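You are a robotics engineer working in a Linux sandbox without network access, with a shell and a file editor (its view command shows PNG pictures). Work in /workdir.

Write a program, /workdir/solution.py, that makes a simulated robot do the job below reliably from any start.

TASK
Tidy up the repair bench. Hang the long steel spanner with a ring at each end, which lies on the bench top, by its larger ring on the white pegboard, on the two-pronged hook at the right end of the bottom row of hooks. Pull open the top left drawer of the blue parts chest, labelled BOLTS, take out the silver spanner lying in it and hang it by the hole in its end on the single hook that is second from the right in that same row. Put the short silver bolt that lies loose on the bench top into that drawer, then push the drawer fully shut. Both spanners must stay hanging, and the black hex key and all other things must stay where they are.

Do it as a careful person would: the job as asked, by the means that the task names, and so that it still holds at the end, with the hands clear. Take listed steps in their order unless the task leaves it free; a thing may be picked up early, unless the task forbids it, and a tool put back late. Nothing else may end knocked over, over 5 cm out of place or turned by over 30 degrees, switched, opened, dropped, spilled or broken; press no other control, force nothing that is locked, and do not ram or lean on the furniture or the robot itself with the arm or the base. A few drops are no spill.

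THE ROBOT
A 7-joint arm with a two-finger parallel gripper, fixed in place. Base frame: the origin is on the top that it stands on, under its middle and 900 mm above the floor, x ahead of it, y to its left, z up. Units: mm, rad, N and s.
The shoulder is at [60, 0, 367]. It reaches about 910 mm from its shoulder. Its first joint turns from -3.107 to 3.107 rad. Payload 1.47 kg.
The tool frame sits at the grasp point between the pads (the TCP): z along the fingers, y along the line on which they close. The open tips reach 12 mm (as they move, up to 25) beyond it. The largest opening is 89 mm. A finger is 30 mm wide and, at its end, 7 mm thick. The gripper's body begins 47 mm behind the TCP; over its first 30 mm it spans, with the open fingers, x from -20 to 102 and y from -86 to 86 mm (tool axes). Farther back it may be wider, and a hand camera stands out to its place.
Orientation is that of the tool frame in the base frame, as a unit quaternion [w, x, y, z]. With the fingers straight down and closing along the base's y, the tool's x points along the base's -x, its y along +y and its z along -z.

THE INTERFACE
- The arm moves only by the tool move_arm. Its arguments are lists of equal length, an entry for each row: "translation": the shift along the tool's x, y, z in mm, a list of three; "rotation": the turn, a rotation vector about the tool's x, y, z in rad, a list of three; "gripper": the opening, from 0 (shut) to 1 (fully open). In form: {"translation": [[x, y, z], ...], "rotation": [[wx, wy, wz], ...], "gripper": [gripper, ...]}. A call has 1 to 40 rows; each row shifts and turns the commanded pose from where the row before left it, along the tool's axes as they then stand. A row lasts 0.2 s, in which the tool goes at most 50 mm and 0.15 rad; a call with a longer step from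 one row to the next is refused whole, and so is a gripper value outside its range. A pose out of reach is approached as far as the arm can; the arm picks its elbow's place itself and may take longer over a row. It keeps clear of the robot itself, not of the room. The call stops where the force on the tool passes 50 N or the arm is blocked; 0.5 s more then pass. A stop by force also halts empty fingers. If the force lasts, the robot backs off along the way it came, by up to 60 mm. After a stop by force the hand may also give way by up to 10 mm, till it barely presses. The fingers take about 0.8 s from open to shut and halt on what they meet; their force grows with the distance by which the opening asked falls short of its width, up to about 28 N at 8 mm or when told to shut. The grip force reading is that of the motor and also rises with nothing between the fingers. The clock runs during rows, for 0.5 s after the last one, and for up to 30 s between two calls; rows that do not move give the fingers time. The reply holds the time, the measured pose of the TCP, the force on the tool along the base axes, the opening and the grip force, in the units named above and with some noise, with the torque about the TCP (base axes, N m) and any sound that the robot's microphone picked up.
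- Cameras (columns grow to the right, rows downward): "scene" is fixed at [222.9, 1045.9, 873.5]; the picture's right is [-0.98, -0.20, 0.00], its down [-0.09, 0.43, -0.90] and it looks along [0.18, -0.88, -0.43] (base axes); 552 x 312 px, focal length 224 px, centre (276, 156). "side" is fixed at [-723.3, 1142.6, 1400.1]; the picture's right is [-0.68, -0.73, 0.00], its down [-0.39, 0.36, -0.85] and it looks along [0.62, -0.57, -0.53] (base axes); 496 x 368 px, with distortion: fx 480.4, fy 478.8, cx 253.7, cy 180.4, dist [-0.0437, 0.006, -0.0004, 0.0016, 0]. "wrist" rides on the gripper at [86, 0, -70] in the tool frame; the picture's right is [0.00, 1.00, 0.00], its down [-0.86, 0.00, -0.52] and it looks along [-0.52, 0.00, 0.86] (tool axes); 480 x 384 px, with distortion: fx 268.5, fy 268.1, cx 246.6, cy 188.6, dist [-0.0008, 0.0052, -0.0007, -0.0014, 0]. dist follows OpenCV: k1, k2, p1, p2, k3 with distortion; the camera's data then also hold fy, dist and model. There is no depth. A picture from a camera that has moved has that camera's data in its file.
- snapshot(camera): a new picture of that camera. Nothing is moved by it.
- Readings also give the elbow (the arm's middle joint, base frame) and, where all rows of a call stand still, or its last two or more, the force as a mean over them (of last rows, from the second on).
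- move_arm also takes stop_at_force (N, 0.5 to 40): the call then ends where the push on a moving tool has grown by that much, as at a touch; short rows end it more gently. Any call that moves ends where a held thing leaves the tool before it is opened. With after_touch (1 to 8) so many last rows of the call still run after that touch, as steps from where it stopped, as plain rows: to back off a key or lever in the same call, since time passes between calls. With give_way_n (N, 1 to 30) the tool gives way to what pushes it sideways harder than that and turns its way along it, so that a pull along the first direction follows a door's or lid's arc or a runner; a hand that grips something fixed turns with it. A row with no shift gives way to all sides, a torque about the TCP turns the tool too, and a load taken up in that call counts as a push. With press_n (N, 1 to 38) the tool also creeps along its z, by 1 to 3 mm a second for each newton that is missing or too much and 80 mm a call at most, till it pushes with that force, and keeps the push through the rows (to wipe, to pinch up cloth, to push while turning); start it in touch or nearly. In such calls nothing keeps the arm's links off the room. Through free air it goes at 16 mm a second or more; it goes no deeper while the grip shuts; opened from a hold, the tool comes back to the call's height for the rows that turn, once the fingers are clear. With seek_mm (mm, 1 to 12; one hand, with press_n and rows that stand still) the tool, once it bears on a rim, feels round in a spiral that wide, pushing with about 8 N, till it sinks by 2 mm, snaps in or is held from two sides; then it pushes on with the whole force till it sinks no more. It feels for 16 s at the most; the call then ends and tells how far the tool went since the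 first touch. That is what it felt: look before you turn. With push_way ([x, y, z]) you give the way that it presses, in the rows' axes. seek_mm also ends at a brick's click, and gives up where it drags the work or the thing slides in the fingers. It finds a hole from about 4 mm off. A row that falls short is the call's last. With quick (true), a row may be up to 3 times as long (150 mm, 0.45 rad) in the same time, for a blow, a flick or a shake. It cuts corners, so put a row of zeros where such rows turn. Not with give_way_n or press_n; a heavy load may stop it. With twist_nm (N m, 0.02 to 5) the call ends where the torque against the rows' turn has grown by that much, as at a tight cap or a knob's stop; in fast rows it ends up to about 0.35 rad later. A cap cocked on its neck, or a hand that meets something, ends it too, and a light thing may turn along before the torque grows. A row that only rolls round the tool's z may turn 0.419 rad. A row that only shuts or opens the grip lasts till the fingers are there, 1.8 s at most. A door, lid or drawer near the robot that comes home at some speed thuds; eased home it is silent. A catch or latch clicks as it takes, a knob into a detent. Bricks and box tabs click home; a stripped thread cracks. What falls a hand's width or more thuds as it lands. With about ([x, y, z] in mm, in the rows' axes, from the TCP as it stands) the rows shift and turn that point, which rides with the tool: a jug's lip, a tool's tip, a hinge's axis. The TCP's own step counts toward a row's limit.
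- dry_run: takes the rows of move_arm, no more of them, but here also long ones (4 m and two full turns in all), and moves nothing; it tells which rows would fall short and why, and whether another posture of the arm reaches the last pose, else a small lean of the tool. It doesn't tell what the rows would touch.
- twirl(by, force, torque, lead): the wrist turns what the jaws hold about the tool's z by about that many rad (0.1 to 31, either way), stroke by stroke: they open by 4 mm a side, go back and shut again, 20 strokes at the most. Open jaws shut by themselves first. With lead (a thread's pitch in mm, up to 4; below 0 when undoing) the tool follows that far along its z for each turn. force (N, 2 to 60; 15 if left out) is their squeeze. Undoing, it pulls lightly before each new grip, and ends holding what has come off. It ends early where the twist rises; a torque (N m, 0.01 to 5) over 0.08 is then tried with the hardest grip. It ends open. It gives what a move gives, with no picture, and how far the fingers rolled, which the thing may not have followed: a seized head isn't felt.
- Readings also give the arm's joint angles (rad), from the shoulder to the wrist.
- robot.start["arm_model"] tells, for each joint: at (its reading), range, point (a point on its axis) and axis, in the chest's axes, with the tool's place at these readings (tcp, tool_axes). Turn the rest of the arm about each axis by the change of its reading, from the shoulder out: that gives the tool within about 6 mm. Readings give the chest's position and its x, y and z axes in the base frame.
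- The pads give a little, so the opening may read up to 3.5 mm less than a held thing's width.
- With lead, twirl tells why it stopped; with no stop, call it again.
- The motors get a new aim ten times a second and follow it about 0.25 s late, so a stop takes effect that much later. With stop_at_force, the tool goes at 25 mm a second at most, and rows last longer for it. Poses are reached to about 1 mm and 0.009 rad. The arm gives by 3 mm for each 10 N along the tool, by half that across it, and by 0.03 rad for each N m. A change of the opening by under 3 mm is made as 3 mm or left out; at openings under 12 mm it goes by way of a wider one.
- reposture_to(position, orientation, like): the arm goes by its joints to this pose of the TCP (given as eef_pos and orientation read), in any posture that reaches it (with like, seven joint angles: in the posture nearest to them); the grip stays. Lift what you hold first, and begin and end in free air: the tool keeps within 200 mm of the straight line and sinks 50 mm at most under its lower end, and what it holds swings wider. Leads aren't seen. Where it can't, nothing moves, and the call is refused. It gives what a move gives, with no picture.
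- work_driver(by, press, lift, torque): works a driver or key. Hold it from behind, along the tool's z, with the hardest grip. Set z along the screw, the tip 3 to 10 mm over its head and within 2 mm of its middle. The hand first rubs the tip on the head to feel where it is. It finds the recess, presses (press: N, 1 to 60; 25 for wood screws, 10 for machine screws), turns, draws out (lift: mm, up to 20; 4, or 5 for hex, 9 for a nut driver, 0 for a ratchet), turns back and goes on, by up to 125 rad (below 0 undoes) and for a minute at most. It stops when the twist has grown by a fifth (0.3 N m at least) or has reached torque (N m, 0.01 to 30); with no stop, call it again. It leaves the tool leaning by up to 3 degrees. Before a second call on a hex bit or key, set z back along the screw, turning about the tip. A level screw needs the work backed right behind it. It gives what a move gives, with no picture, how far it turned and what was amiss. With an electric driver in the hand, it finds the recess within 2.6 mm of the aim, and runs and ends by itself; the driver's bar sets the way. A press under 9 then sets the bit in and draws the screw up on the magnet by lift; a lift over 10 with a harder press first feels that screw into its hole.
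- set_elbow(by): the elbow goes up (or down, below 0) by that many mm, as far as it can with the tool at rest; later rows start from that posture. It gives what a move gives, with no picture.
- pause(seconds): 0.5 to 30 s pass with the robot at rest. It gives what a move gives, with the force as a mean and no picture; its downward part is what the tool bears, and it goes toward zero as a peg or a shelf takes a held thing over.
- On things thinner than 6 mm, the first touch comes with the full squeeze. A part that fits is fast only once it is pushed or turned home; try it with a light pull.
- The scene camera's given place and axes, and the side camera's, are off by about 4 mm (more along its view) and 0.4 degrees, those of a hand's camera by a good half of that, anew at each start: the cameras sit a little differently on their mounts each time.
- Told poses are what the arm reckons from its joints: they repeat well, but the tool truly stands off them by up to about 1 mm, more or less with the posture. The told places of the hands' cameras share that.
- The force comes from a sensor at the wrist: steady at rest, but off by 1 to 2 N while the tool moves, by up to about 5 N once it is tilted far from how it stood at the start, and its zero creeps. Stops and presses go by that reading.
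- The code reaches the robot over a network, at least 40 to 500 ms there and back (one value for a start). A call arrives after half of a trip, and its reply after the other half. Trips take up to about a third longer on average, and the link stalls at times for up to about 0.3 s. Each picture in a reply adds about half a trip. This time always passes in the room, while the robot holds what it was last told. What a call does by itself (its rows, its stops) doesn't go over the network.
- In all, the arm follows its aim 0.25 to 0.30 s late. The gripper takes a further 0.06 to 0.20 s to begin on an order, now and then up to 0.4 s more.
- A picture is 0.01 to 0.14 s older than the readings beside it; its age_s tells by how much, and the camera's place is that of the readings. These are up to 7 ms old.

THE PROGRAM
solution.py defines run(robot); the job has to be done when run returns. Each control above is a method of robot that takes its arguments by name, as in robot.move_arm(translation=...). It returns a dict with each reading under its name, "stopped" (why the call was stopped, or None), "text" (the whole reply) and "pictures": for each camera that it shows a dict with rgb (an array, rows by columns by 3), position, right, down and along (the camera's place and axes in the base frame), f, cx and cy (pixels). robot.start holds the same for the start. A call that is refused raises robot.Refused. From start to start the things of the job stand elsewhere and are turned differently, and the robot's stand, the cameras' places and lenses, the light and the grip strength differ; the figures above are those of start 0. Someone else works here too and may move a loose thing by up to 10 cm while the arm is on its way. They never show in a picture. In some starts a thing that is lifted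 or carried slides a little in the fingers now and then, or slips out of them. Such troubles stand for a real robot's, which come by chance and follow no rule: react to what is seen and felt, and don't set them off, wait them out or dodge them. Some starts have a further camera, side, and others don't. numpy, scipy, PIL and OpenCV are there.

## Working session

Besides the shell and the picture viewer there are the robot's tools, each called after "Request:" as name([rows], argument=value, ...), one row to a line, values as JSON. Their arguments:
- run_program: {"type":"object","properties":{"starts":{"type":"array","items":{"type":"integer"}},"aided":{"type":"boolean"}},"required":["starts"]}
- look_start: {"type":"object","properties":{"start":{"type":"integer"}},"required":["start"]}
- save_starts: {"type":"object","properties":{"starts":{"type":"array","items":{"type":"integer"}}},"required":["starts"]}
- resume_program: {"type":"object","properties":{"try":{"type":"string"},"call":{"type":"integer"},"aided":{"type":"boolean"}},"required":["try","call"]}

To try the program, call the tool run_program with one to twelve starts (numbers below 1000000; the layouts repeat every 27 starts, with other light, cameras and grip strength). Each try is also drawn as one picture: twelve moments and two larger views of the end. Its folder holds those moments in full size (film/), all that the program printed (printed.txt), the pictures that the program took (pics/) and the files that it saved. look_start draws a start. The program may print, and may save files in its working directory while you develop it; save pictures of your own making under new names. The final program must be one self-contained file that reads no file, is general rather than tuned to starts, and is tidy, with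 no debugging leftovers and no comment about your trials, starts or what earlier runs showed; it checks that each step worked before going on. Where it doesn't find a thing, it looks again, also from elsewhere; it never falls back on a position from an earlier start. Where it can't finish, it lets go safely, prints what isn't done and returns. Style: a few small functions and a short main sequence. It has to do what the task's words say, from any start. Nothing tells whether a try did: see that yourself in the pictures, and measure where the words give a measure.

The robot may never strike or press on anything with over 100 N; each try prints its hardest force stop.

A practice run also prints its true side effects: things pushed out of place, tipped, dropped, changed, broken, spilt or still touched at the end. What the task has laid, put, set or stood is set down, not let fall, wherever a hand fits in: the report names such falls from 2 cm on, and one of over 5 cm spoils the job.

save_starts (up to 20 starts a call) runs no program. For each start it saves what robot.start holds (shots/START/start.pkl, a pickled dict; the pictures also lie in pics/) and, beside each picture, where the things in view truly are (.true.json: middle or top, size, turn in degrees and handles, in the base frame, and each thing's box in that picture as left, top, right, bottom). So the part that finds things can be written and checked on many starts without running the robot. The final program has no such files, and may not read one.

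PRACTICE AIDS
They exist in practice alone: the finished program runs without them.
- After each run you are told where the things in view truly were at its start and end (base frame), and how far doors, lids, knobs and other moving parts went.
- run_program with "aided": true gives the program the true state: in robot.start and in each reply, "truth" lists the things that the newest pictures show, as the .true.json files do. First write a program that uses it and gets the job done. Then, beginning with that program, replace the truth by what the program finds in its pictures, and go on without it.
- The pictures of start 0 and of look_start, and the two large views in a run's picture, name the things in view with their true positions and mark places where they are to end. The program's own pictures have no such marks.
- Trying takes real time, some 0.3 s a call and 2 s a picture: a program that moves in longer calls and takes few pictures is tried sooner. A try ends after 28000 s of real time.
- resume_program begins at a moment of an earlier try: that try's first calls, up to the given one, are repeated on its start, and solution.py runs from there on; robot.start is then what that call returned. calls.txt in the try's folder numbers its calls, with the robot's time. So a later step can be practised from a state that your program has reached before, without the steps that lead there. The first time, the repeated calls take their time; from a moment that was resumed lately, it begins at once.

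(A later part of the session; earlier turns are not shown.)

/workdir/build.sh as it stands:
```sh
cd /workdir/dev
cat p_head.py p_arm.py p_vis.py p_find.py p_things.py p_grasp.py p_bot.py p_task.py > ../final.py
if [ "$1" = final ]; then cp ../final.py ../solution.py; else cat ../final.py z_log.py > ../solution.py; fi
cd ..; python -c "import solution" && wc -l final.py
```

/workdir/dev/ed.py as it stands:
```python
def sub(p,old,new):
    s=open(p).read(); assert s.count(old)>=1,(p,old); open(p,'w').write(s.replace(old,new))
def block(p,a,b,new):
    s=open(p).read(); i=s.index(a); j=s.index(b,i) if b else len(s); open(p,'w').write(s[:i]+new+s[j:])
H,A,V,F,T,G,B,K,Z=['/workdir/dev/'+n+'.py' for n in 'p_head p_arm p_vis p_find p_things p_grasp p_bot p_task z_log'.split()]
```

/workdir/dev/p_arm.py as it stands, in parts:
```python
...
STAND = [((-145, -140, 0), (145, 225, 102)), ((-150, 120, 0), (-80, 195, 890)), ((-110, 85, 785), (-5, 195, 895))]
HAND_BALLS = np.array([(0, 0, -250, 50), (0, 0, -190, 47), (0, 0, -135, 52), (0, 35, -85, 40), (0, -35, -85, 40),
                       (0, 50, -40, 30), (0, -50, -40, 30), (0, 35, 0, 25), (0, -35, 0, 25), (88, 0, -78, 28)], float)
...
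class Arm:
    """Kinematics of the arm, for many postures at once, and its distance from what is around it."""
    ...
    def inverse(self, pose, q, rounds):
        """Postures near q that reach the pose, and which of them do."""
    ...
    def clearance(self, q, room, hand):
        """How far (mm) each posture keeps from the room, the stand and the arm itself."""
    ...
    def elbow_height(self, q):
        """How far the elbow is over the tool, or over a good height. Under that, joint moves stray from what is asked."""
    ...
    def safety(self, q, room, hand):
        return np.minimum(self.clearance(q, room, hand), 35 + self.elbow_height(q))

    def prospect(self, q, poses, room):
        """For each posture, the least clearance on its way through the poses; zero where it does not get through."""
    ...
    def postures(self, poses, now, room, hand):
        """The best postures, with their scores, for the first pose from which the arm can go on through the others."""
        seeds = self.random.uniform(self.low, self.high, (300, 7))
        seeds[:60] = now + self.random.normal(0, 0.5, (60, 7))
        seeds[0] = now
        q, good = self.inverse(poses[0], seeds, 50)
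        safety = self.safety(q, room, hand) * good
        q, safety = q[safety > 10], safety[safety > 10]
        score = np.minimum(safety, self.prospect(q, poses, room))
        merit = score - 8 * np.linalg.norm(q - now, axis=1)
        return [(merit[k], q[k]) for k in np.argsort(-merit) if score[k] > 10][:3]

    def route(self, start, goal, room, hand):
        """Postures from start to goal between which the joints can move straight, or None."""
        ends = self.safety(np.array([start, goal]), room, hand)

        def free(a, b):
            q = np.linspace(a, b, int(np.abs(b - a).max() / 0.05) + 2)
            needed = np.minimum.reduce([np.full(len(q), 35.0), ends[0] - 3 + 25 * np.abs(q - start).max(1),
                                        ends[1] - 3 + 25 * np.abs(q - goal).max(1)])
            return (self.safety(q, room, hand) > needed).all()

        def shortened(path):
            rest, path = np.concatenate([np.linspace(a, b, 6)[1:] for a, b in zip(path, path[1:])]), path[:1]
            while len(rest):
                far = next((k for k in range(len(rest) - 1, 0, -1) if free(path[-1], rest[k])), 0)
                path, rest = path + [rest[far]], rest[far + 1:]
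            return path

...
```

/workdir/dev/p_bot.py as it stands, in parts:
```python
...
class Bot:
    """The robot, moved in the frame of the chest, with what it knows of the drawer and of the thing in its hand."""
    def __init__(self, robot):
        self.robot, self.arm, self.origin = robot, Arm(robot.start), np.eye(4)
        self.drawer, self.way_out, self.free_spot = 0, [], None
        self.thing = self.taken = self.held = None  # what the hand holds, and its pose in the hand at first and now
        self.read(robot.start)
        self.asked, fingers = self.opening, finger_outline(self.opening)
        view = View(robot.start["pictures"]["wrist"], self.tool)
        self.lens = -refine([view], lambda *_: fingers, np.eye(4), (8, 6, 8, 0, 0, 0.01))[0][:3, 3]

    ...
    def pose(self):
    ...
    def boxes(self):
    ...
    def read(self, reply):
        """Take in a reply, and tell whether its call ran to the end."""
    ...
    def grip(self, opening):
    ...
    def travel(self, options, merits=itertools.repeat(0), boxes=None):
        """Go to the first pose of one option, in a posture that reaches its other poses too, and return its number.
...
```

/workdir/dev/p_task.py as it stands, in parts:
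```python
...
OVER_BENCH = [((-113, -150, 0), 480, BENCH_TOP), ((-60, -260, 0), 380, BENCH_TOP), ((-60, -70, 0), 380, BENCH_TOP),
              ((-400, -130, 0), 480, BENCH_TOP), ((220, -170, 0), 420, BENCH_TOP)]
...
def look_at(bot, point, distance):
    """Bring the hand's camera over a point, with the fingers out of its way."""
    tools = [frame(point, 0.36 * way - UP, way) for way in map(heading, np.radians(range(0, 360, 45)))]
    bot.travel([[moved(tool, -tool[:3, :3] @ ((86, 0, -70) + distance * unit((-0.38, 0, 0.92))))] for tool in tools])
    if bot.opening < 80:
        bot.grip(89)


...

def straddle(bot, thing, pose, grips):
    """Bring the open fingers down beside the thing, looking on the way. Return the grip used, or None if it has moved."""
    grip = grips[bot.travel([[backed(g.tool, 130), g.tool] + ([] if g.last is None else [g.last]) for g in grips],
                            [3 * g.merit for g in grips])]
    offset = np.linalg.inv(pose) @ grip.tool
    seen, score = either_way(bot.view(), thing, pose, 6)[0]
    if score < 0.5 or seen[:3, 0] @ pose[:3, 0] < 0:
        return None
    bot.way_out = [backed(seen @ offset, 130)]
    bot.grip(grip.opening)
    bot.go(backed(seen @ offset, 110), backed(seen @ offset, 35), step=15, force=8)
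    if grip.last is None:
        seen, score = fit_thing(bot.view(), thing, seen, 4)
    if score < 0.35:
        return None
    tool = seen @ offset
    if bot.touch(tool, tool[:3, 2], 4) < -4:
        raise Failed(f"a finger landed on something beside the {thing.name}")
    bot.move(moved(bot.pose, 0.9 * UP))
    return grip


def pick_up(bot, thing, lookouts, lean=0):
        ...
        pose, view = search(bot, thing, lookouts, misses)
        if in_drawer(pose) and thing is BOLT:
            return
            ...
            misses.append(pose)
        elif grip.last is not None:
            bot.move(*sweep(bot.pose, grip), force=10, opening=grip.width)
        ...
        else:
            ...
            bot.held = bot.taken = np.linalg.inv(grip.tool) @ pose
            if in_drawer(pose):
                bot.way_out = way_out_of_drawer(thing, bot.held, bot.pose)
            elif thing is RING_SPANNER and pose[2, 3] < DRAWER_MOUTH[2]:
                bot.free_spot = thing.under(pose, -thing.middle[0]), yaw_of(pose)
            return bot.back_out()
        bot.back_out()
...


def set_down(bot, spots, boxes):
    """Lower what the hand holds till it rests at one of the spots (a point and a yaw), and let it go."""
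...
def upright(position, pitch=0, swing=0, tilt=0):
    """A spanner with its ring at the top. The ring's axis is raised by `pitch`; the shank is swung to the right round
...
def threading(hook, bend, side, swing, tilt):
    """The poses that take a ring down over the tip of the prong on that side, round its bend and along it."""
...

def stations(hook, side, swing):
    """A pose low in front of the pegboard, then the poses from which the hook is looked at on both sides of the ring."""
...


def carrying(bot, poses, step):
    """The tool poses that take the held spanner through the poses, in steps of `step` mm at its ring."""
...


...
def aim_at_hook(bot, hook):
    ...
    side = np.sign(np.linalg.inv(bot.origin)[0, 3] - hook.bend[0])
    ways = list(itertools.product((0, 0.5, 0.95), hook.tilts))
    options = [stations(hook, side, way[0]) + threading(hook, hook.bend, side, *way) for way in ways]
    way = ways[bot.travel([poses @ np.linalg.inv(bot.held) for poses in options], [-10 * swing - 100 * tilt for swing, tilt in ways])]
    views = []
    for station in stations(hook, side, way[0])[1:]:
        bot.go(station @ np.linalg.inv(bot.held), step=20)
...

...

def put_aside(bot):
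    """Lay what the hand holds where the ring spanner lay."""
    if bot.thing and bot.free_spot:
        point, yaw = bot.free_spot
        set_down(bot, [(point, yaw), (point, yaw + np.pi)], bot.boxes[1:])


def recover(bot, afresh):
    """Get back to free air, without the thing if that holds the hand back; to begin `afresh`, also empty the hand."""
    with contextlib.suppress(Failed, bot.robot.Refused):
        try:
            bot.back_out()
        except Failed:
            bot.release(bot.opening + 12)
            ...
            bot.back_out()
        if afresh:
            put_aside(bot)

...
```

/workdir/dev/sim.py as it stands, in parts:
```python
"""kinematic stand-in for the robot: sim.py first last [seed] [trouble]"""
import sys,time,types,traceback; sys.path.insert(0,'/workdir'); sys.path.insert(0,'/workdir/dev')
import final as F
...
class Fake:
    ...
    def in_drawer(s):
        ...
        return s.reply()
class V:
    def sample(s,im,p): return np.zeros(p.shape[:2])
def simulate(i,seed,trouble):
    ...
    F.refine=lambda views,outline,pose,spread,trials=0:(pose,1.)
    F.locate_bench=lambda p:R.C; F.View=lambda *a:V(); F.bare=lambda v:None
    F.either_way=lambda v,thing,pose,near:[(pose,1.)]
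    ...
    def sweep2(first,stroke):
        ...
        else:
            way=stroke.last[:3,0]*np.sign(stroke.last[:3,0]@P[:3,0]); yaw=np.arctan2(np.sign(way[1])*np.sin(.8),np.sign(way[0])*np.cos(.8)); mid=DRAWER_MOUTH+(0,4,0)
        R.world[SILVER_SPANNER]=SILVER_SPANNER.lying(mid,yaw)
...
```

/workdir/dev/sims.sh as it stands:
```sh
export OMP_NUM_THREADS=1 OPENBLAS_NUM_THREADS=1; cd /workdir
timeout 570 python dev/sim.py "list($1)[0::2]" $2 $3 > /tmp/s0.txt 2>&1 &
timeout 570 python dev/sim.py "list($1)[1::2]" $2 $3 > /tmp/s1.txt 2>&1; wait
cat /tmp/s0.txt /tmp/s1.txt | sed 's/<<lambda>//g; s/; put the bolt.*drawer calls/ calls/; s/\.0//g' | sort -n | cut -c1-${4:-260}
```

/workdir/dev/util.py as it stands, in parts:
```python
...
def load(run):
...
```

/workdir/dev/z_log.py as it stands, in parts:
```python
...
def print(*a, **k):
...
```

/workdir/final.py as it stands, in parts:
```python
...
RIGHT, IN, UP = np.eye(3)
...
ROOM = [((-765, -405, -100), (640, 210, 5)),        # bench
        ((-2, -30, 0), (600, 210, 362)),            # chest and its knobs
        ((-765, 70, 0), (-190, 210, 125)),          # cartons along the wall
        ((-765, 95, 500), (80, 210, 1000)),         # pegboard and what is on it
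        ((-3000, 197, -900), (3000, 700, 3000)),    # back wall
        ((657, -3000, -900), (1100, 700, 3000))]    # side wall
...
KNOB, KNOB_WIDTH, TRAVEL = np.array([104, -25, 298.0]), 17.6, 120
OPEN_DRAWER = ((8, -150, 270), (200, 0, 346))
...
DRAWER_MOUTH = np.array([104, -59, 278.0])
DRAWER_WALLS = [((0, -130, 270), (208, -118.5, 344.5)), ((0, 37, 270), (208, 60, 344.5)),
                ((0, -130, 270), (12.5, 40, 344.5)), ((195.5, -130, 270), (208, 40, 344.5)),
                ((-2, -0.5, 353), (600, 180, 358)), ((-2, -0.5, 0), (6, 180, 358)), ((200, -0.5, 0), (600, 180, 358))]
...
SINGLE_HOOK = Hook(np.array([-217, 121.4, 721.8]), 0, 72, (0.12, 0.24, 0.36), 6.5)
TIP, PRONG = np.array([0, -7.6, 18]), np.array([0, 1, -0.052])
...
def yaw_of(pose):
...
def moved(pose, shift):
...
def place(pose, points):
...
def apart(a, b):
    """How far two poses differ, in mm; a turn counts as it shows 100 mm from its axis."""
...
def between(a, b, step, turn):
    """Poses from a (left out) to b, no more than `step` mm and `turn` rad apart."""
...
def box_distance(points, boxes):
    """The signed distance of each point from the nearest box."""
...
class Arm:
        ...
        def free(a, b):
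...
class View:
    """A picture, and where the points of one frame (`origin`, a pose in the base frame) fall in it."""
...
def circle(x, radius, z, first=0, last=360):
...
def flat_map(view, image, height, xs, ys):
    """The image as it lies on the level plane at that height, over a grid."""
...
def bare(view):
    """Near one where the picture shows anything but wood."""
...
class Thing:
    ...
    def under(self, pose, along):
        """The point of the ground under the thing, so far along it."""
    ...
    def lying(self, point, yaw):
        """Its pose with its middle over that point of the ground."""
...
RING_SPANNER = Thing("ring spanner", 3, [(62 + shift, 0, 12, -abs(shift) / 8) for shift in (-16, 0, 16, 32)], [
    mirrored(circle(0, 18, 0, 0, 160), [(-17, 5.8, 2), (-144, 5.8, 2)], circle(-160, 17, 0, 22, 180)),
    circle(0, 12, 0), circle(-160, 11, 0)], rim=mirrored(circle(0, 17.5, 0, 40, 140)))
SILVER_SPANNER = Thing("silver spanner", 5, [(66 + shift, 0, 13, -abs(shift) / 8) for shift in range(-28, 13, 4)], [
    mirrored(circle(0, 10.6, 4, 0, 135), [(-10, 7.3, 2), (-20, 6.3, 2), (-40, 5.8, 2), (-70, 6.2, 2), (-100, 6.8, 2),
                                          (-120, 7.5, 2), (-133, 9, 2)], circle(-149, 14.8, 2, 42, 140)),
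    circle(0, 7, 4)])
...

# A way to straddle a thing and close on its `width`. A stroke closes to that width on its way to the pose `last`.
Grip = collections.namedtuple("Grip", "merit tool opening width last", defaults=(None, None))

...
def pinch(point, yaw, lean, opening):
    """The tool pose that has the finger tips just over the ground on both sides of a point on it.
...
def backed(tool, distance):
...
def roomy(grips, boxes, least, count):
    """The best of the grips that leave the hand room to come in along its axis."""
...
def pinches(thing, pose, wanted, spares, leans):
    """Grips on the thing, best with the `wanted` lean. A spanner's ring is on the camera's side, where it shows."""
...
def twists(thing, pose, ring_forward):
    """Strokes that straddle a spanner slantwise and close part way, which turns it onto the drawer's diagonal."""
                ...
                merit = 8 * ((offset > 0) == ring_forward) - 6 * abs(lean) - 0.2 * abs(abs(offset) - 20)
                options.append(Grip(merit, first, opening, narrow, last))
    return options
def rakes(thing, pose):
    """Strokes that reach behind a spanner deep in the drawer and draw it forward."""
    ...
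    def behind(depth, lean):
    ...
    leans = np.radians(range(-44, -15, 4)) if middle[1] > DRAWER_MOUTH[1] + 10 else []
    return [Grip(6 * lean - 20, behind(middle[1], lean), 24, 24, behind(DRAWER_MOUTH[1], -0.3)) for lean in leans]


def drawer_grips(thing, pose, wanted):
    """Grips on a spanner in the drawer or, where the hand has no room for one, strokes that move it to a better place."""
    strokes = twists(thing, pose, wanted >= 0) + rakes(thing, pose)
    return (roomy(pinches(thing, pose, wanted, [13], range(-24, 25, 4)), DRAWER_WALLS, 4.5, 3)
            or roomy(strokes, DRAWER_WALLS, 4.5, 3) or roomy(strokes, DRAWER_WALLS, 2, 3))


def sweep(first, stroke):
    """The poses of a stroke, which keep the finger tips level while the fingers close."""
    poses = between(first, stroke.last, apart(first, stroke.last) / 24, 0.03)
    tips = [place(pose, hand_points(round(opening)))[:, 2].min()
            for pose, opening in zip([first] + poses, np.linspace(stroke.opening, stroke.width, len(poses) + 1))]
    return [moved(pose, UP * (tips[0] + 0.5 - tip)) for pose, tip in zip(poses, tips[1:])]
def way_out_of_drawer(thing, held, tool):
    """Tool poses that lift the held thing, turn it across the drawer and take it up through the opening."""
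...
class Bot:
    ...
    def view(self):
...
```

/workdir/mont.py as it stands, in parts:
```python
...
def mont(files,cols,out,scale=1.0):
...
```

```bash
cd /workdir && cat > /tmp/t.py <<'E'
import sys; sys.path.insert(0,'/workdir/dev')
from sim import *
R=simulate(4,0,0); bot=R.bot; arm=bot.arm
print('held',bot.held[:3,3],np.degrees(np.arcsin(bot.held[2,0])),'q',bot.joints,'pose',bot.pose[:3,3],'spot',bot.free_spot)
room=(np.linalg.inv(bot.origin),bot.boxes); hook=SINGLE_HOOK; side=-1
for sw in (0,.5,.95,-.5):
  for tilt in (.12,.36):
    out=[]
    for gate in (None,((0,130,250),1.2),((0,60,200),.8),((-150,60,200),.8),((150,60,200),.8),((150,130,250),1.2)):
        poses=stations(hook,side,sw)+threading(hook,hook.bend,side,sw,tilt)
        if gate is None: poses=poses[1:]
        else: poses[0]=upright(hook.bend-gate[0],gate[1],side*sw)
        P=bot.origin@np.array(poses)@np.linalg.inv(bot.held)
        seeds=arm.random.uniform(arm.low,arm.high,(300,7)); q,good=arm.inverse(P[0],seeds,50); q=q[good]
        pr=arm.prospect(q,P,room); out.append('%3.0f/%3.0f'%(pr.max(),np.minimum(pr,arm.safety(q,room,HAND_BALLS)).max()))
    print(sw,tilt,*out)
try: put_aside(bot)
except Failed: traceback.print_exc()
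E
python /tmp/t.py 2>&1 | cut -c1-200
```

```text
4 0 base [-331.0, -280.0] Not done: hang the silver spanner; put the bolt into the drawer; shut the drawer calls 51 rep 12 t 103 cpu 18 clr (33, 'box 6 ball 17', 'move<touch<straddle<pick_up') the arm
Traceback (most recent call last):
  File "/tmp/t.py", line 17, in <module>
    try: put_aside(bot)
         ~~~~~~~~~^^^^^
  File "/workdir/final.py", line 1095, in put_aside
    set_down(bot, [(point, yaw), (point, yaw + np.pi)], bot.boxes[1:])
    ~~~~~~~~^^^^^^^^^^^^^^^^^^^^^^^^^^^^^^^^^^^^^^^^^^^^^^^^^^^^^^^^^^
  File "/workdir/final.py", line 911, in set_down
    grip = grips[bot.travel([[backed(g.tool, 130), g.tool] for g in grips], [3 * g.merit for g in grips])]
                 ~~~~~~~~~~^^^^^^^^^^^^^^^^^^^^^^^^^^^^^^^^^^^^^^^^^^^^^^^^^^^^^^^^^^^^^^^^^^^^^^^^^^^^^^
  File "/workdir/final.py", line 773, in travel
    raise Failed("the arm found no way")
final.Failed: the arm found no way
held [62.   -0.   54.76] 24.000000000000004 q [ 1.55 -0.91 -1.34  1.51 -0.49  1.91 -1.81] pose [107.79 -60.39 442.81] spot (array([ -31.59, -201.13,    0.  ]), np.float64(0.0))
0 0.12  28/-48   0/  0  15/-50  28/ 28   0/-50   0/  0
0 0.36  26/-49   3/  0   6/-50  24/ 24   0/-50   0/  0
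0.5 0.12  26/-82  -0/ -0   0/-74   0/  0  -5/ -5 -15/-15
0.5 0.36  33/-83   0/ -0   0/-74   0/  0  -5/ -5 -15/-15
0.95 0.12   0/-94   0/  0   0/-38   0/-20 -20/-20 -26/-26
0.95 0.36   1/-94   1/  1   1/-37   1/-20 -20/-20 -26/-26
-0.5 0.12  53/  8  26/ 26  30/ 30  50/ 50  11/-78  28/  0
-0.5 0.36  47/ 15  22/ 22  28/ 28  48/ 48  12/-78  27/  0
```

```bash
cd /workdir && cat > /tmp/t.py <<'E'
import sys,pickle,glob; sys.path.insert(0,'/workdir'); sys.path.insert(0,'/workdir/dev')
from final import *
from mont import mont
ims=[]
for run in sorted(glob.glob('/workdir/runs/01[12]_*')):
    S=pickle.load(open(run+'/log.pkl','rb'))
    vs=[v for v in S['views'] if v[1].startswith('search') and 'pick_up' in v[1]]
    vs=[v for v in vs if place(np.linalg.inv(v[2]),v[3][:3,3])[0]<30 or v is vs[0]]
    n,who,O,tool,lens,r=vs[-1]; view=View(r['pictures']['wrist'],O)
    xs,ys=np.arange(-400,200,4.),np.arange(-380,60,4.)
    rgb=flat_map(view,cv2.GaussianBlur(view.rgb,(0,0),1),0,xs,ys); tint=rgb/(rgb.sum(-1,keepdims=True)+30)
    wood=flat_map(view,bare(view),0,xs,ys)<.5; wood&=rgb.sum(-1)>0
    d=np.abs(tint-np.median(tint[wood],0)).sum(-1); free=4*ndimage.distance_transform_edt(np.pad(d<.1,1))[1:-1,1:-1]
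    r_,c_=np.unravel_index(free.argmax(),free.shape)
    im=np.uint8(rgb[:,:,::-1]).copy(); im2=im.copy(); im2[d>=.1]=(255,0,255); im=np.hstack([im,im2]); im=cv2.resize(im,None,fx=2,fy=2)
    cv2.circle(im,(int(c_*2),int(r_*2)),int(free.max()/2),(0,255,0),1); ims.append(im[::-1].copy()); print(run[-10:],xs[c_],ys[r_],free.max().round())
mont(ims,2,'/workdir/v/a.png')
E
python /tmp/t.py
```

```text
011_start0 -8.0 -152.0 156.0
011_start1 -28.0 -160.0 142.0
011_start3 -12.0 -156.0 153.0
011_start4 -4.0 -156.0 156.0
012_start0 -300.0 -48.0 104.0
012_start2 40.0 -148.0 148.0
012_start3 -4.0 -160.0 156.0
012_start4 -24.0 -156.0 144.0
```

View /workdir/v/a.png

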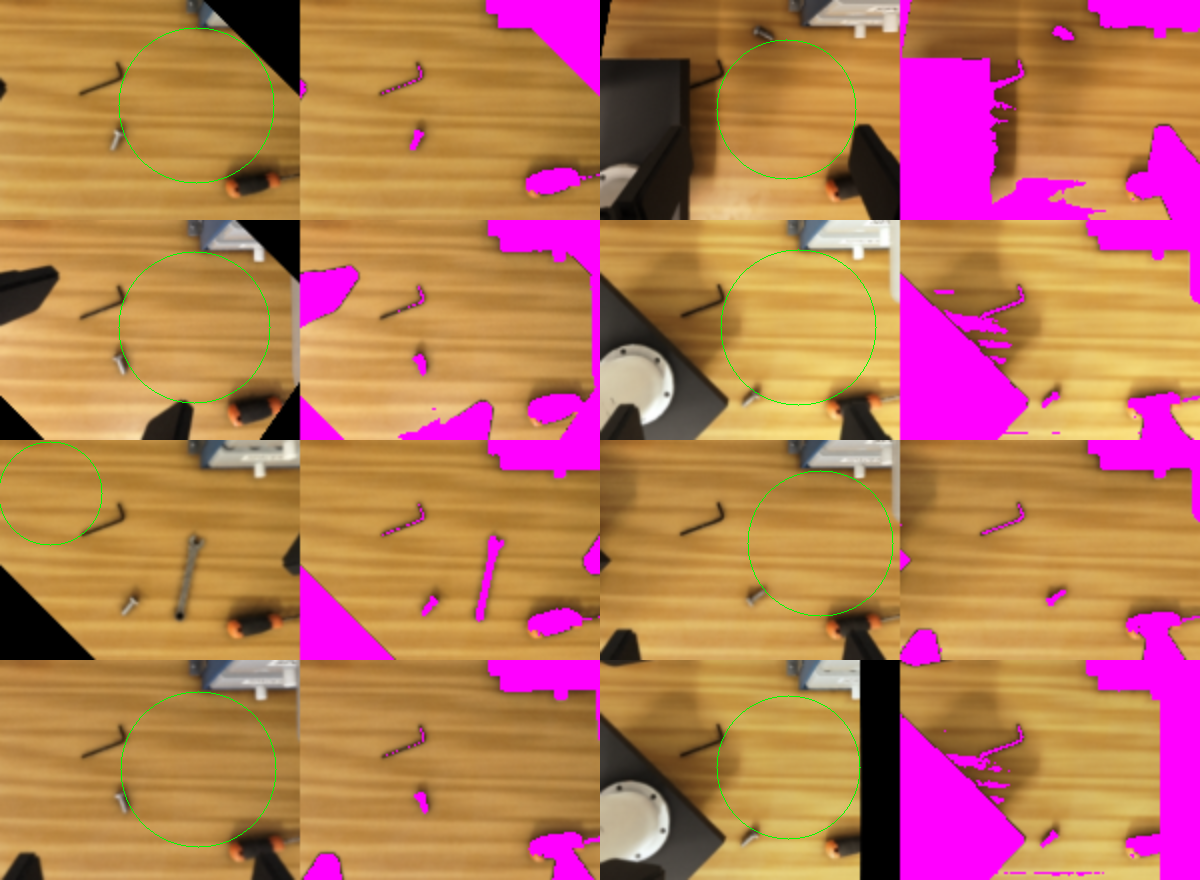

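```bash
cd /workdir && cat > /tmp/e.py <<'E'
exec(open('/workdir/dev/ed.py').read())
block(K,'def put_aside(','def recover(','''def put_aside(bot):
    """Lay what the hand holds on the widest bare patch of the bench."""
    look_at(bot, *OVER_BENCH[0][:2])
    view, xs, ys = bot.view(), np.arange(-400, 200, 4.0), np.arange(-380, 60, 4.0)
    rgb = flat_map(view, cv2.GaussianBlur(view.rgb, (0, 0), 1), 0, xs, ys)
    tint, points = rgb / (rgb.sum(-1, keepdims=True) + 30), np.dstack(np.meshgrid(xs, ys, [0]))
    wood = np.abs(tint - np.median(tint[tint[..., 0] > 0.4], axis=0)).sum(-1) < 0.1
    free = ndimage.distance_transform_edt(np.pad(wood & (box_distance(points + KNOB * UP, bot.boxes) > 0), 1))[1:-1, 1:-1]
    point = points.reshape(-1, 3)[free.argmax()]
    set_down(bot, [(point, yaw) for yaw in np.radians(range(0, 360, 30))], bot.boxes[1:])


''')
sub(K,'''        if afresh:
            put_aside''','''        if afresh and bot.thing:
            put_aside''')
sub(K,'''    if bot.opening < 80:
        bot.grip(89)''','''    if not bot.thing and bot.opening < 80:
        bot.grip(89)''')
sub(K,'''            elif thing is RING_SPANNER and pose[2, 3] < DRAWER_MOUTH[2]:
                bot.free_spot = thing.under(pose, -thing.middle[0]), yaw_of(pose)
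''','')
sub(B,'self.drawer, self.way_out, self.free_spot = 0, [], None','self.drawer, self.way_out = 0, []')
sub(G,'''# A way to straddle a thing and close on its `width`. A stroke closes to that width on its way to the pose `last`.
Grip = collections.namedtuple("Grip", "merit tool opening width last", defaults=(None, None))''',
'''# A way to straddle a thing, close on its `width` and go `onward`. A stroke closes only that far, while it goes on.
Grip = collections.namedtuple("Grip", "merit tool opening width onward stroke", defaults=(None, (), False))''')
sub(G,'Grip(merit, first, opening, narrow, last)','Grip(merit - 30, first, opening, narrow, [last], True)')
sub(G,'''    return [Grip(6 * lean - 20, behind(middle[1], lean), 24, 24, behind(DRAWER_MOUTH[1], -0.3), 24) for lean in leans]''','') if 0 else None
sub(G,'''    return [Grip(6 * lean - 20, behind(middle[1], lean), 24, 24, behind(DRAWER_MOUTH[1], -0.3)) for lean in leans]''',
'''    return [Grip(6 * lean - 50, behind(middle[1], lean), 24, 24, [behind(DRAWER_MOUTH[1], -0.3)], True) for lean in leans]''')
block(G,'def drawer_grips(','    tips = [','''def drawer_grips(thing, pose, wanted):
    """Grips on a spanner in the drawer and, for want of those, strokes that move it to a better place."""
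    grips = roomy(pinches(thing, pose, wanted, [13], range(-24, 25, 4)), DRAWER_WALLS, 4.5, 4)
    strokes = twists(thing, pose, wanted >= 0) + rakes(thing, pose)
    return ([grip._replace(onward=way_out_of_drawer(thing, np.linalg.inv(grip.tool) @ pose, grip.tool)) for grip in grips]
            + (roomy(strokes, DRAWER_WALLS, 4.5, 6) or roomy(strokes, DRAWER_WALLS, 2, 6)))


def sweep(first, stroke):
    """The poses of a stroke, which keep the finger tips level while the fingers close."""
    poses = between(first, *stroke.onward, apart(first, *stroke.onward) / 24, 0.03)
''')
sub(K,'''    grip = grips[bot.travel([[backed(g.tool, 130), g.tool] + ([] if g.last is None else [g.last]) for g in grips],
                            [3 * g.merit for g in grips])]''','''    grip = head_for(bot, grips)''')
sub(K,'''    grip = grips[bot.travel([[backed(g.tool, 130), g.tool] for g in grips], [3 * g.merit for g in grips])]''','''    grip = head_for(bot, grips)''')
sub(K,'def straddle(','''def head_for(bot, grips):
    """Bring the hand over the best of the grips that the arm can carry out, and return that one."""
    return grips[bot.travel([[backed(g.tool, 130), g.tool, *g.onward] for g in grips], [3 * g.merit for g in grips])]


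def straddle(''')
sub(K,'if grip.last is None:','if not grip.stroke:')
sub(K,'elif grip.last is not None:','elif grip.stroke:')
sub(K,'''            if in_drawer(pose):
                bot.way_out = way_out_of_drawer(thing, bot.held, bot.pose)
''','''            if grip.onward:
                bot.way_out = way_out_of_drawer(thing, bot.held, bot.pose)
''')
block(K,'def stations(','def carrying(','''def stations(hook, side, swing, aside):
    """A pose low in front of the pegboard, then the poses from which the hook is looked at on both sides of the ring."""
    middle = upright(hook.bend + TIP - 55 * IN, 0, side * swing)
    return [upright(hook.bend - (side * aside, 120, 240), 1.1, side * swing)] + [
        middle @ moved(np.eye(4), (15, way * (50 + hook.spread), 0)) for way in (side, -side)]


''')
block(K,'    ways = list(itertools.product((0, 0.5, 0.95)','    views = []','''    ways = sorted(itertools.product((0, 0.5, 0.95, -0.5), hook.tilts, (0, 150)), key=lambda way: abs(way[0]) + 10 * way[1])
    options = [stations(hook, side, swing, aside) + threading(hook, hook.bend, side, swing, tilt) for swing, tilt, aside in ways]
    *way, aside = ways[bot.travel(options @ np.linalg.inv(bot.held), [-10 * abs(way[0]) - 100 * way[1] for way in ways])]
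''')
sub(K,'stations(hook, side, way[0])[1:]','stations(hook, side, way[0], aside)[1:]')
S='/workdir/dev/sim.py'
sub(S,'stroke.last','stroke.onward[0]')
sub(S,"F.bare=lambda v:None","F.bare=lambda v:None; F.flat_map=lambda v,im,h,xs,ys:fake_map(R,xs,ys)")
sub(S,"class V:\n","""def fake_map(R,xs,ys):
    P=np.dstack(np.meshgrid(xs,ys,[0])); free=(box_distance(place(R.C,P),STAND)>20)&(box_distance(P,[((-240,-130,-1),(-150,-60,1)),((50,-340,-1),(250,-290,1))])>0)
    for Q in R.world.values():
        if Q[2,3]<20: free&=np.linalg.norm(P-Q[:3,3],axis=-1)>30
    return np.where(free[...,None],(200.,150,70),(50.,50,50))
class V:
    rgb=np.zeros((4,4,3))
""")
E
python /tmp/e.py && sh build.sh && sh dev/sims.sh 'range(27)' 0 0
```

```text
1143 final.py
0 0 base [419, -230] OK calls 109 rep 20 t 231 cpu 21 clr (20, 'box 1 ball 8', 'move<straddle<pick_up<hang')
1 0 base [-331, -281] OK calls 107 rep 23 t 229 cpu 29 clr (23, 'box 1 ball 17', 'move<touch<straddle<pick_up')
2 0 base [-532, -181] OK calls 100 rep 12 t 207 cpu 23 clr (28, 'box 1 ball 17', 'move<touch<straddle<pick_up')
3 0 base [419, -231] OK calls 106 rep 22 t 223 cpu 25 clr (23, 'box 1 ball 17', 'move<touch<straddle<pick_up')
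4 0 base [-331, -280] OK calls 92 rep 18 t 196 cpu 19 clr (33, 'box 6 ball 17', 'move<touch<straddle<pick_up')
5 0 base [419, -230] OK calls 109 rep 19 t 230 cpu 21 clr (23, 'box 1 ball 17', 'move<touch<straddle<pick_up')
6 0 base [419, -230] OK calls 110 rep 20 t 235 cpu 22 clr (17, 'box 1 ball 8', 'move<touch<straddle<pick_up')
7 0 base [419, -230] OK calls 114 rep 23 t 243 cpu 22 clr (23, 'box 1 ball 17', 'move<touch<straddle<pick_up')
8 0 base [419, -230] OK calls 106 rep 17 t 227 cpu 23 clr (23, 'box 1 ball 17', 'move<touch<straddle<pick_up')
9 0 base [-331, -281] OK calls 117 rep 23 t 246 cpu 39 clr (19, 'box 6 ball 17', 'move<touch<straddle<pick_up') rakex1
10 0 base [419, -231] OK calls 109 rep 16 t 230 cpu 24 clr (14, 'box 1 ball 8', 'move<touch<straddle<pick_up')
11 0 base [-331, -281] OK calls 137 rep 27 t 276 cpu 60 clr (5, 'box stand ball 7', 'move<go<aim_at_hook<hang') the arm found no way @travel<aim_at_hook<hangx3
12 0 base [-331, -280] OK calls 104 rep 19 t 215 cpu 28 clr (27, 'box stand ball 6', 'grip<straddle<pick_up<stow_bolt')
13 0 base [419, -230] OK calls 114 rep 26 t 241 cpu 23 clr (12, 'box 1 ball 8', 'grip<pick_up<hang')
14 0 base [-331, -280] OK calls 105 rep 24 t 227 cpu 27 clr (23, 'box 1 ball 17', 'move<touch<straddle<pick_up')
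15 0 base [-331, -281] OK calls 106 rep 23 t 219 cpu 29 clr (24, 'self', 'move<go<back_out<pick_up') the arm found no way @travel<head_for<straddle<pick_upx1
16 0 base [419, -231] OK calls 109 rep 16 t 231 cpu 22 clr (23, 'box 1 ball 17', 'move<touch<straddle<pick_up')
17 0 base [-331, -280] OK calls 109 rep 26 t 230 cpu 27 clr (24, 'box 6 ball 13', 'move<go<straddle<pick_up')
18 0 base [419, -230] OK calls 105 rep 20 t 227 cpu 24 clr (18, 'box 1 ball 17', 'move<touch<straddle<pick_up')
19 0 base [-331, -280] OK calls 104 rep 21 t 222 cpu 30 clr (18, 'box 6 ball 15', 'move<go<back_out<pick_up')
20 0 base [419, -231] OK calls 94 rep 18 t 203 cpu 20 clr (33, 'box 6 ball 17', 'move<touch<straddle<pick_up')
21 0 base [-331, -280] OK calls 92 rep 19 t 194 cpu 23 clr (11, 'box 6 ball 15', 'move<go<back_out<pick_up')
22 0 base [-331, -281] OK calls 146 rep 29 t 295 cpu 74 clr (21, 'self', 'move<go<back_out<pick_up') the arm found no way @travel<aim_at_hook<hangx3 the arm found no way @travel<head_for<straddle<pick_upx1
23 0 base [419, -230] OK calls 114 rep 27 t 241 cpu 21 clr (23, 'box 1 ball 17', 'move<touch<straddle<pick_up')
24 0 base [-331, -280] OK calls 100 rep 17 t 213 cpu 26 clr (23, 'box 6 ball 13', 'move<go<straddle<pick_up')
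25 0 base [419, -231] OK calls 104 rep 20 t 225 cpu 23 clr (-85, 'box 1 ball 17', 'follow<travel<slide_drawer')
26 0 base [-331, -280] OK calls 90 rep 19 t 192 cpu 24 clr (28, 'box 1 ball 17', 'move<touch<straddle<pick_up')
```

```bash
cd /workdir && cat > /tmp/e.py <<'E'
exec(open('/workdir/dev/ed.py').read())
sub(A,'''        return np.minimum(self.clearance(q, room, hand), 35 + self.elbow_height(q))''','''        """Two margins for each posture, both good from 35 on."""
        return np.c_[self.clearance(q, room, hand), 35 + self.elbow_height(q)]''')
sub(A,'safety = self.safety(q, room, hand) * good','safety = self.safety(q, room, hand).min(1) * good')
block(A,'        ends = self.safety(np','        def shortened','''        ends = np.array([start, goal])
        at_ends = self.safety(ends, room, hand)

        def free(a, b):
            q = np.linspace(a, b, int(np.abs(b - a).max() / 0.05) + 2)
            from_ends = np.abs(q[:, None] - ends).max(2, keepdims=True)
            return (self.safety(q, room, hand) > np.minimum(35, (at_ends - 3 + 25 * from_ends).min(1))).all()

''')
E
python /tmp/e.py && sh build.sh; cat > /tmp/t.py <<'E'
import sys; sys.path.insert(0,'/workdir/dev')
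from sim import *
for i in (11,4,1,2):
  R=Fake(i,0,0); arm=Arm(R.start); room=(np.linalg.inv(R.C),ROOM+[OPEN_DRAWER]); hook=SINGLE_HOOK; side=-1
  print('layout',i)
  for lean in (-24,-12,0,12,24):
    pose=SILVER_SPANNER.lying(np.zeros(3),0); held=np.linalg.inv(pinch(SILVER_SPANNER.under(pose,66),0,np.radians(lean),26))@pose
    out=[]
    for sw in (0,.5,.95,-.5,-.95):
        best=[]
        for aside in (0,150,300):
            poses=stations(hook,side,sw,aside)+threading(hook,hook.bend,side,sw,.24)
            P=R.C@np.array(poses)@np.linalg.inv(held)
            seeds=arm.random.uniform(arm.low,arm.high,(300,7)); q,good=arm.inverse(P[0],seeds,50); q=q[good]
            best.append(max(0,np.minimum(arm.prospect(q,P,room),arm.safety(q,room,HAND_BALLS).min(1)).max()) if len(q) else 0)
        out.append('%2.0f,%2.0f,%2.0f'%tuple(best))
    print('%4d'%lean,*out,sep=' | ')
E
python /tmp/t.py
```

```text
1144 final.py
layout 11
 -24 | 32,40,38 |  0,34,33 |  0,38,37 | 38,36,38 | 38,44,50
 -12 | 56,68,66 |  0,68,67 |  0,44,44 | 62,64,65 | 44,44,44
   0 | 48,70,70 | 39,59,59 | 21,31,31 | 52,59,56 | 31,31,31
  12 | 46,46,46 | 38,38,38 | 18,18,18 | 38,38,38 | 18,18,18
  24 | 21,21,21 | 16,16,16 |  4, 3, 3 | 16,16,16 |  3, 3, 3
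layout 4
 -24 |  0,23,30 |  0, 0, 0 |  0, 0, 0 | 27,44,44 | 46,51,51
 -12 | 10,32,32 |  0, 5, 5 |  0, 0, 0 | 36,48,56 | 41,44,44
   0 | 28,31,37 |  0,16,16 | 17, 7,25 | 43,51,54 | 31,31,31
  12 | 46,46,46 | 38,38,38 | 18,18,18 | 38,38,38 | 18,18,18
  24 | 21,21,21 | 16,16,16 |  3, 3, 4 | 16,16,16 |  3, 3, 3
layout 1
 -24 |  0,15,14 |  0, 0, 0 |  0, 0, 0 | 44,43,44 | 44,32,40
 -12 |  5,10, 8 |  0, 0, 0 |  0, 0, 0 | 44,51,52 | 44,44,44
   0 | 12, 6, 3 | 18, 5, 4 |  0, 0, 0 | 34,38,36 | 31,31,31
  12 | 41,41,41 | 34,34,34 | 18,18,18 | 38,38,38 | 18,18,18
  24 | 21,21,21 | 16,16,16 |  3, 3, 3 | 16,16,16 |  3, 3, 3
layout 2
 -24 | 45,68,69 | 20,40,41 |  0, 6, 3 | 70,70, 0 |  0, 0, 0
 -12 | 55,70,65 | 41,49,55 | 32,44,43 | 70,70,26 |  0, 0, 0
   0 | 68,70,70 | 59,59,59 | 31,31,31 | 59,59,59 |  0, 0, 0
  12 | 46,46,46 | 38,38,38 | 18,18,18 | 38,38,38 |  0, 0, 0
  24 | 21,21,21 | 16,16,16 |  3, 3, 0 | 16,16,16 |  3, 3, 4
```

```bash
cd /workdir && cat > /tmp/t.py <<'E'
import sys; sys.path.insert(0,'/workdir/dev')
from sim import *
r0=Arm.route
def route(s,a,b,room,hand):
    t=time.process_time(); p=r0(s,a,b,room,hand)
    if p is None: print('   no route',sys._getframe(2).f_code.co_name,a,b,s.safety(np.array([a,b]),room,hand).round().tolist())
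    return p
Arm.route=route
f0=Bot.follow
def follow(s,path,last):
    r=f0(s,path,last)
    if not r: print('   follow failed',sys._getframe(2).f_code.co_name,len(path),s.joints,path[-1])
    return r
Bot.follow=follow
for i in eval(sys.argv[1]): simulate(i,int(sys.argv[2]),int(sys.argv[3]))
E
cp /tmp/t.py dev/simdbg.py; python dev/simdbg.py '[11,15]' 0 0 | cut -c1-200 | awk 'NR<14 || /base/'
```

```text
11 0 base [-331.0, -281.0] OK calls 138 rep 27 t 278 cpu 62 clr (5, 'box stand ball 7', 'move<go<aim_at_hook<hang') the arm found no way @travel<aim_at_hook<hang<<lambda>x3
15 0 base [-331.0, -281.0] OK calls 106 rep 28 t 219 cpu 30 clr (15, 'self', 'move<go<back_out<pick_up') the arm found no way @travel<head_for<straddle<pick_upx1
```

```bash
cd /workdir && sh dev/sims.sh 'range(27)' 1 2 420 | grep -v "OK calls [0-9]* rep [0-9]* t [0-9]* cpu [0-9]* clr ([1-9][0-9],[^)]*)$"; wc -l /tmp/s0.txt /tmp/s1.txt
```

```text
0 1 base [419, -230] OK calls 224 rep 42 t 452 cpu 112 clr (17, 'box stand ball 8', 'move<go<back_out<pick_up') the arm found no way @travel<aim_at_hook<hangx3
8 1 base [419, -230] OK calls 146 rep 42 t 298 cpu 39 clr (17, 'box 6 ball 12', 'move<go<back_out<pick_up') the arm found no way @travel<aim_at_hook<hangx3
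16 1 base [419, -231] OK calls 129 rep 22 t 251 cpu 31 clr (7, 'box 1 ball 8', 'move<touch<straddle<pick_up')
18 1 base [419, -230] OK calls 132 rep 27 t 271 cpu 49 clr (28, 'box 1 ball 17', 'move<touch<straddle<pick_up') the arm found no way @travel<aim_at_hook<hangx3
23 1 base [419, -230] OK calls 199 rep 51 t 387 cpu 65 clr (10, 'box 1 ball 8', 'grip<pick_up<hang') the arm found no way @travel<aim_at_hook<hangx1
24 1 base [-331, -280] OK calls 128 rep 22 t 268 cpu 27 clr (19, 'box 6 ball 17', 'move<touch<set_down<stow_bolt') rakex1
  14 /tmp/s0.txt
  13 /tmp/s1.txt
  27 total
```

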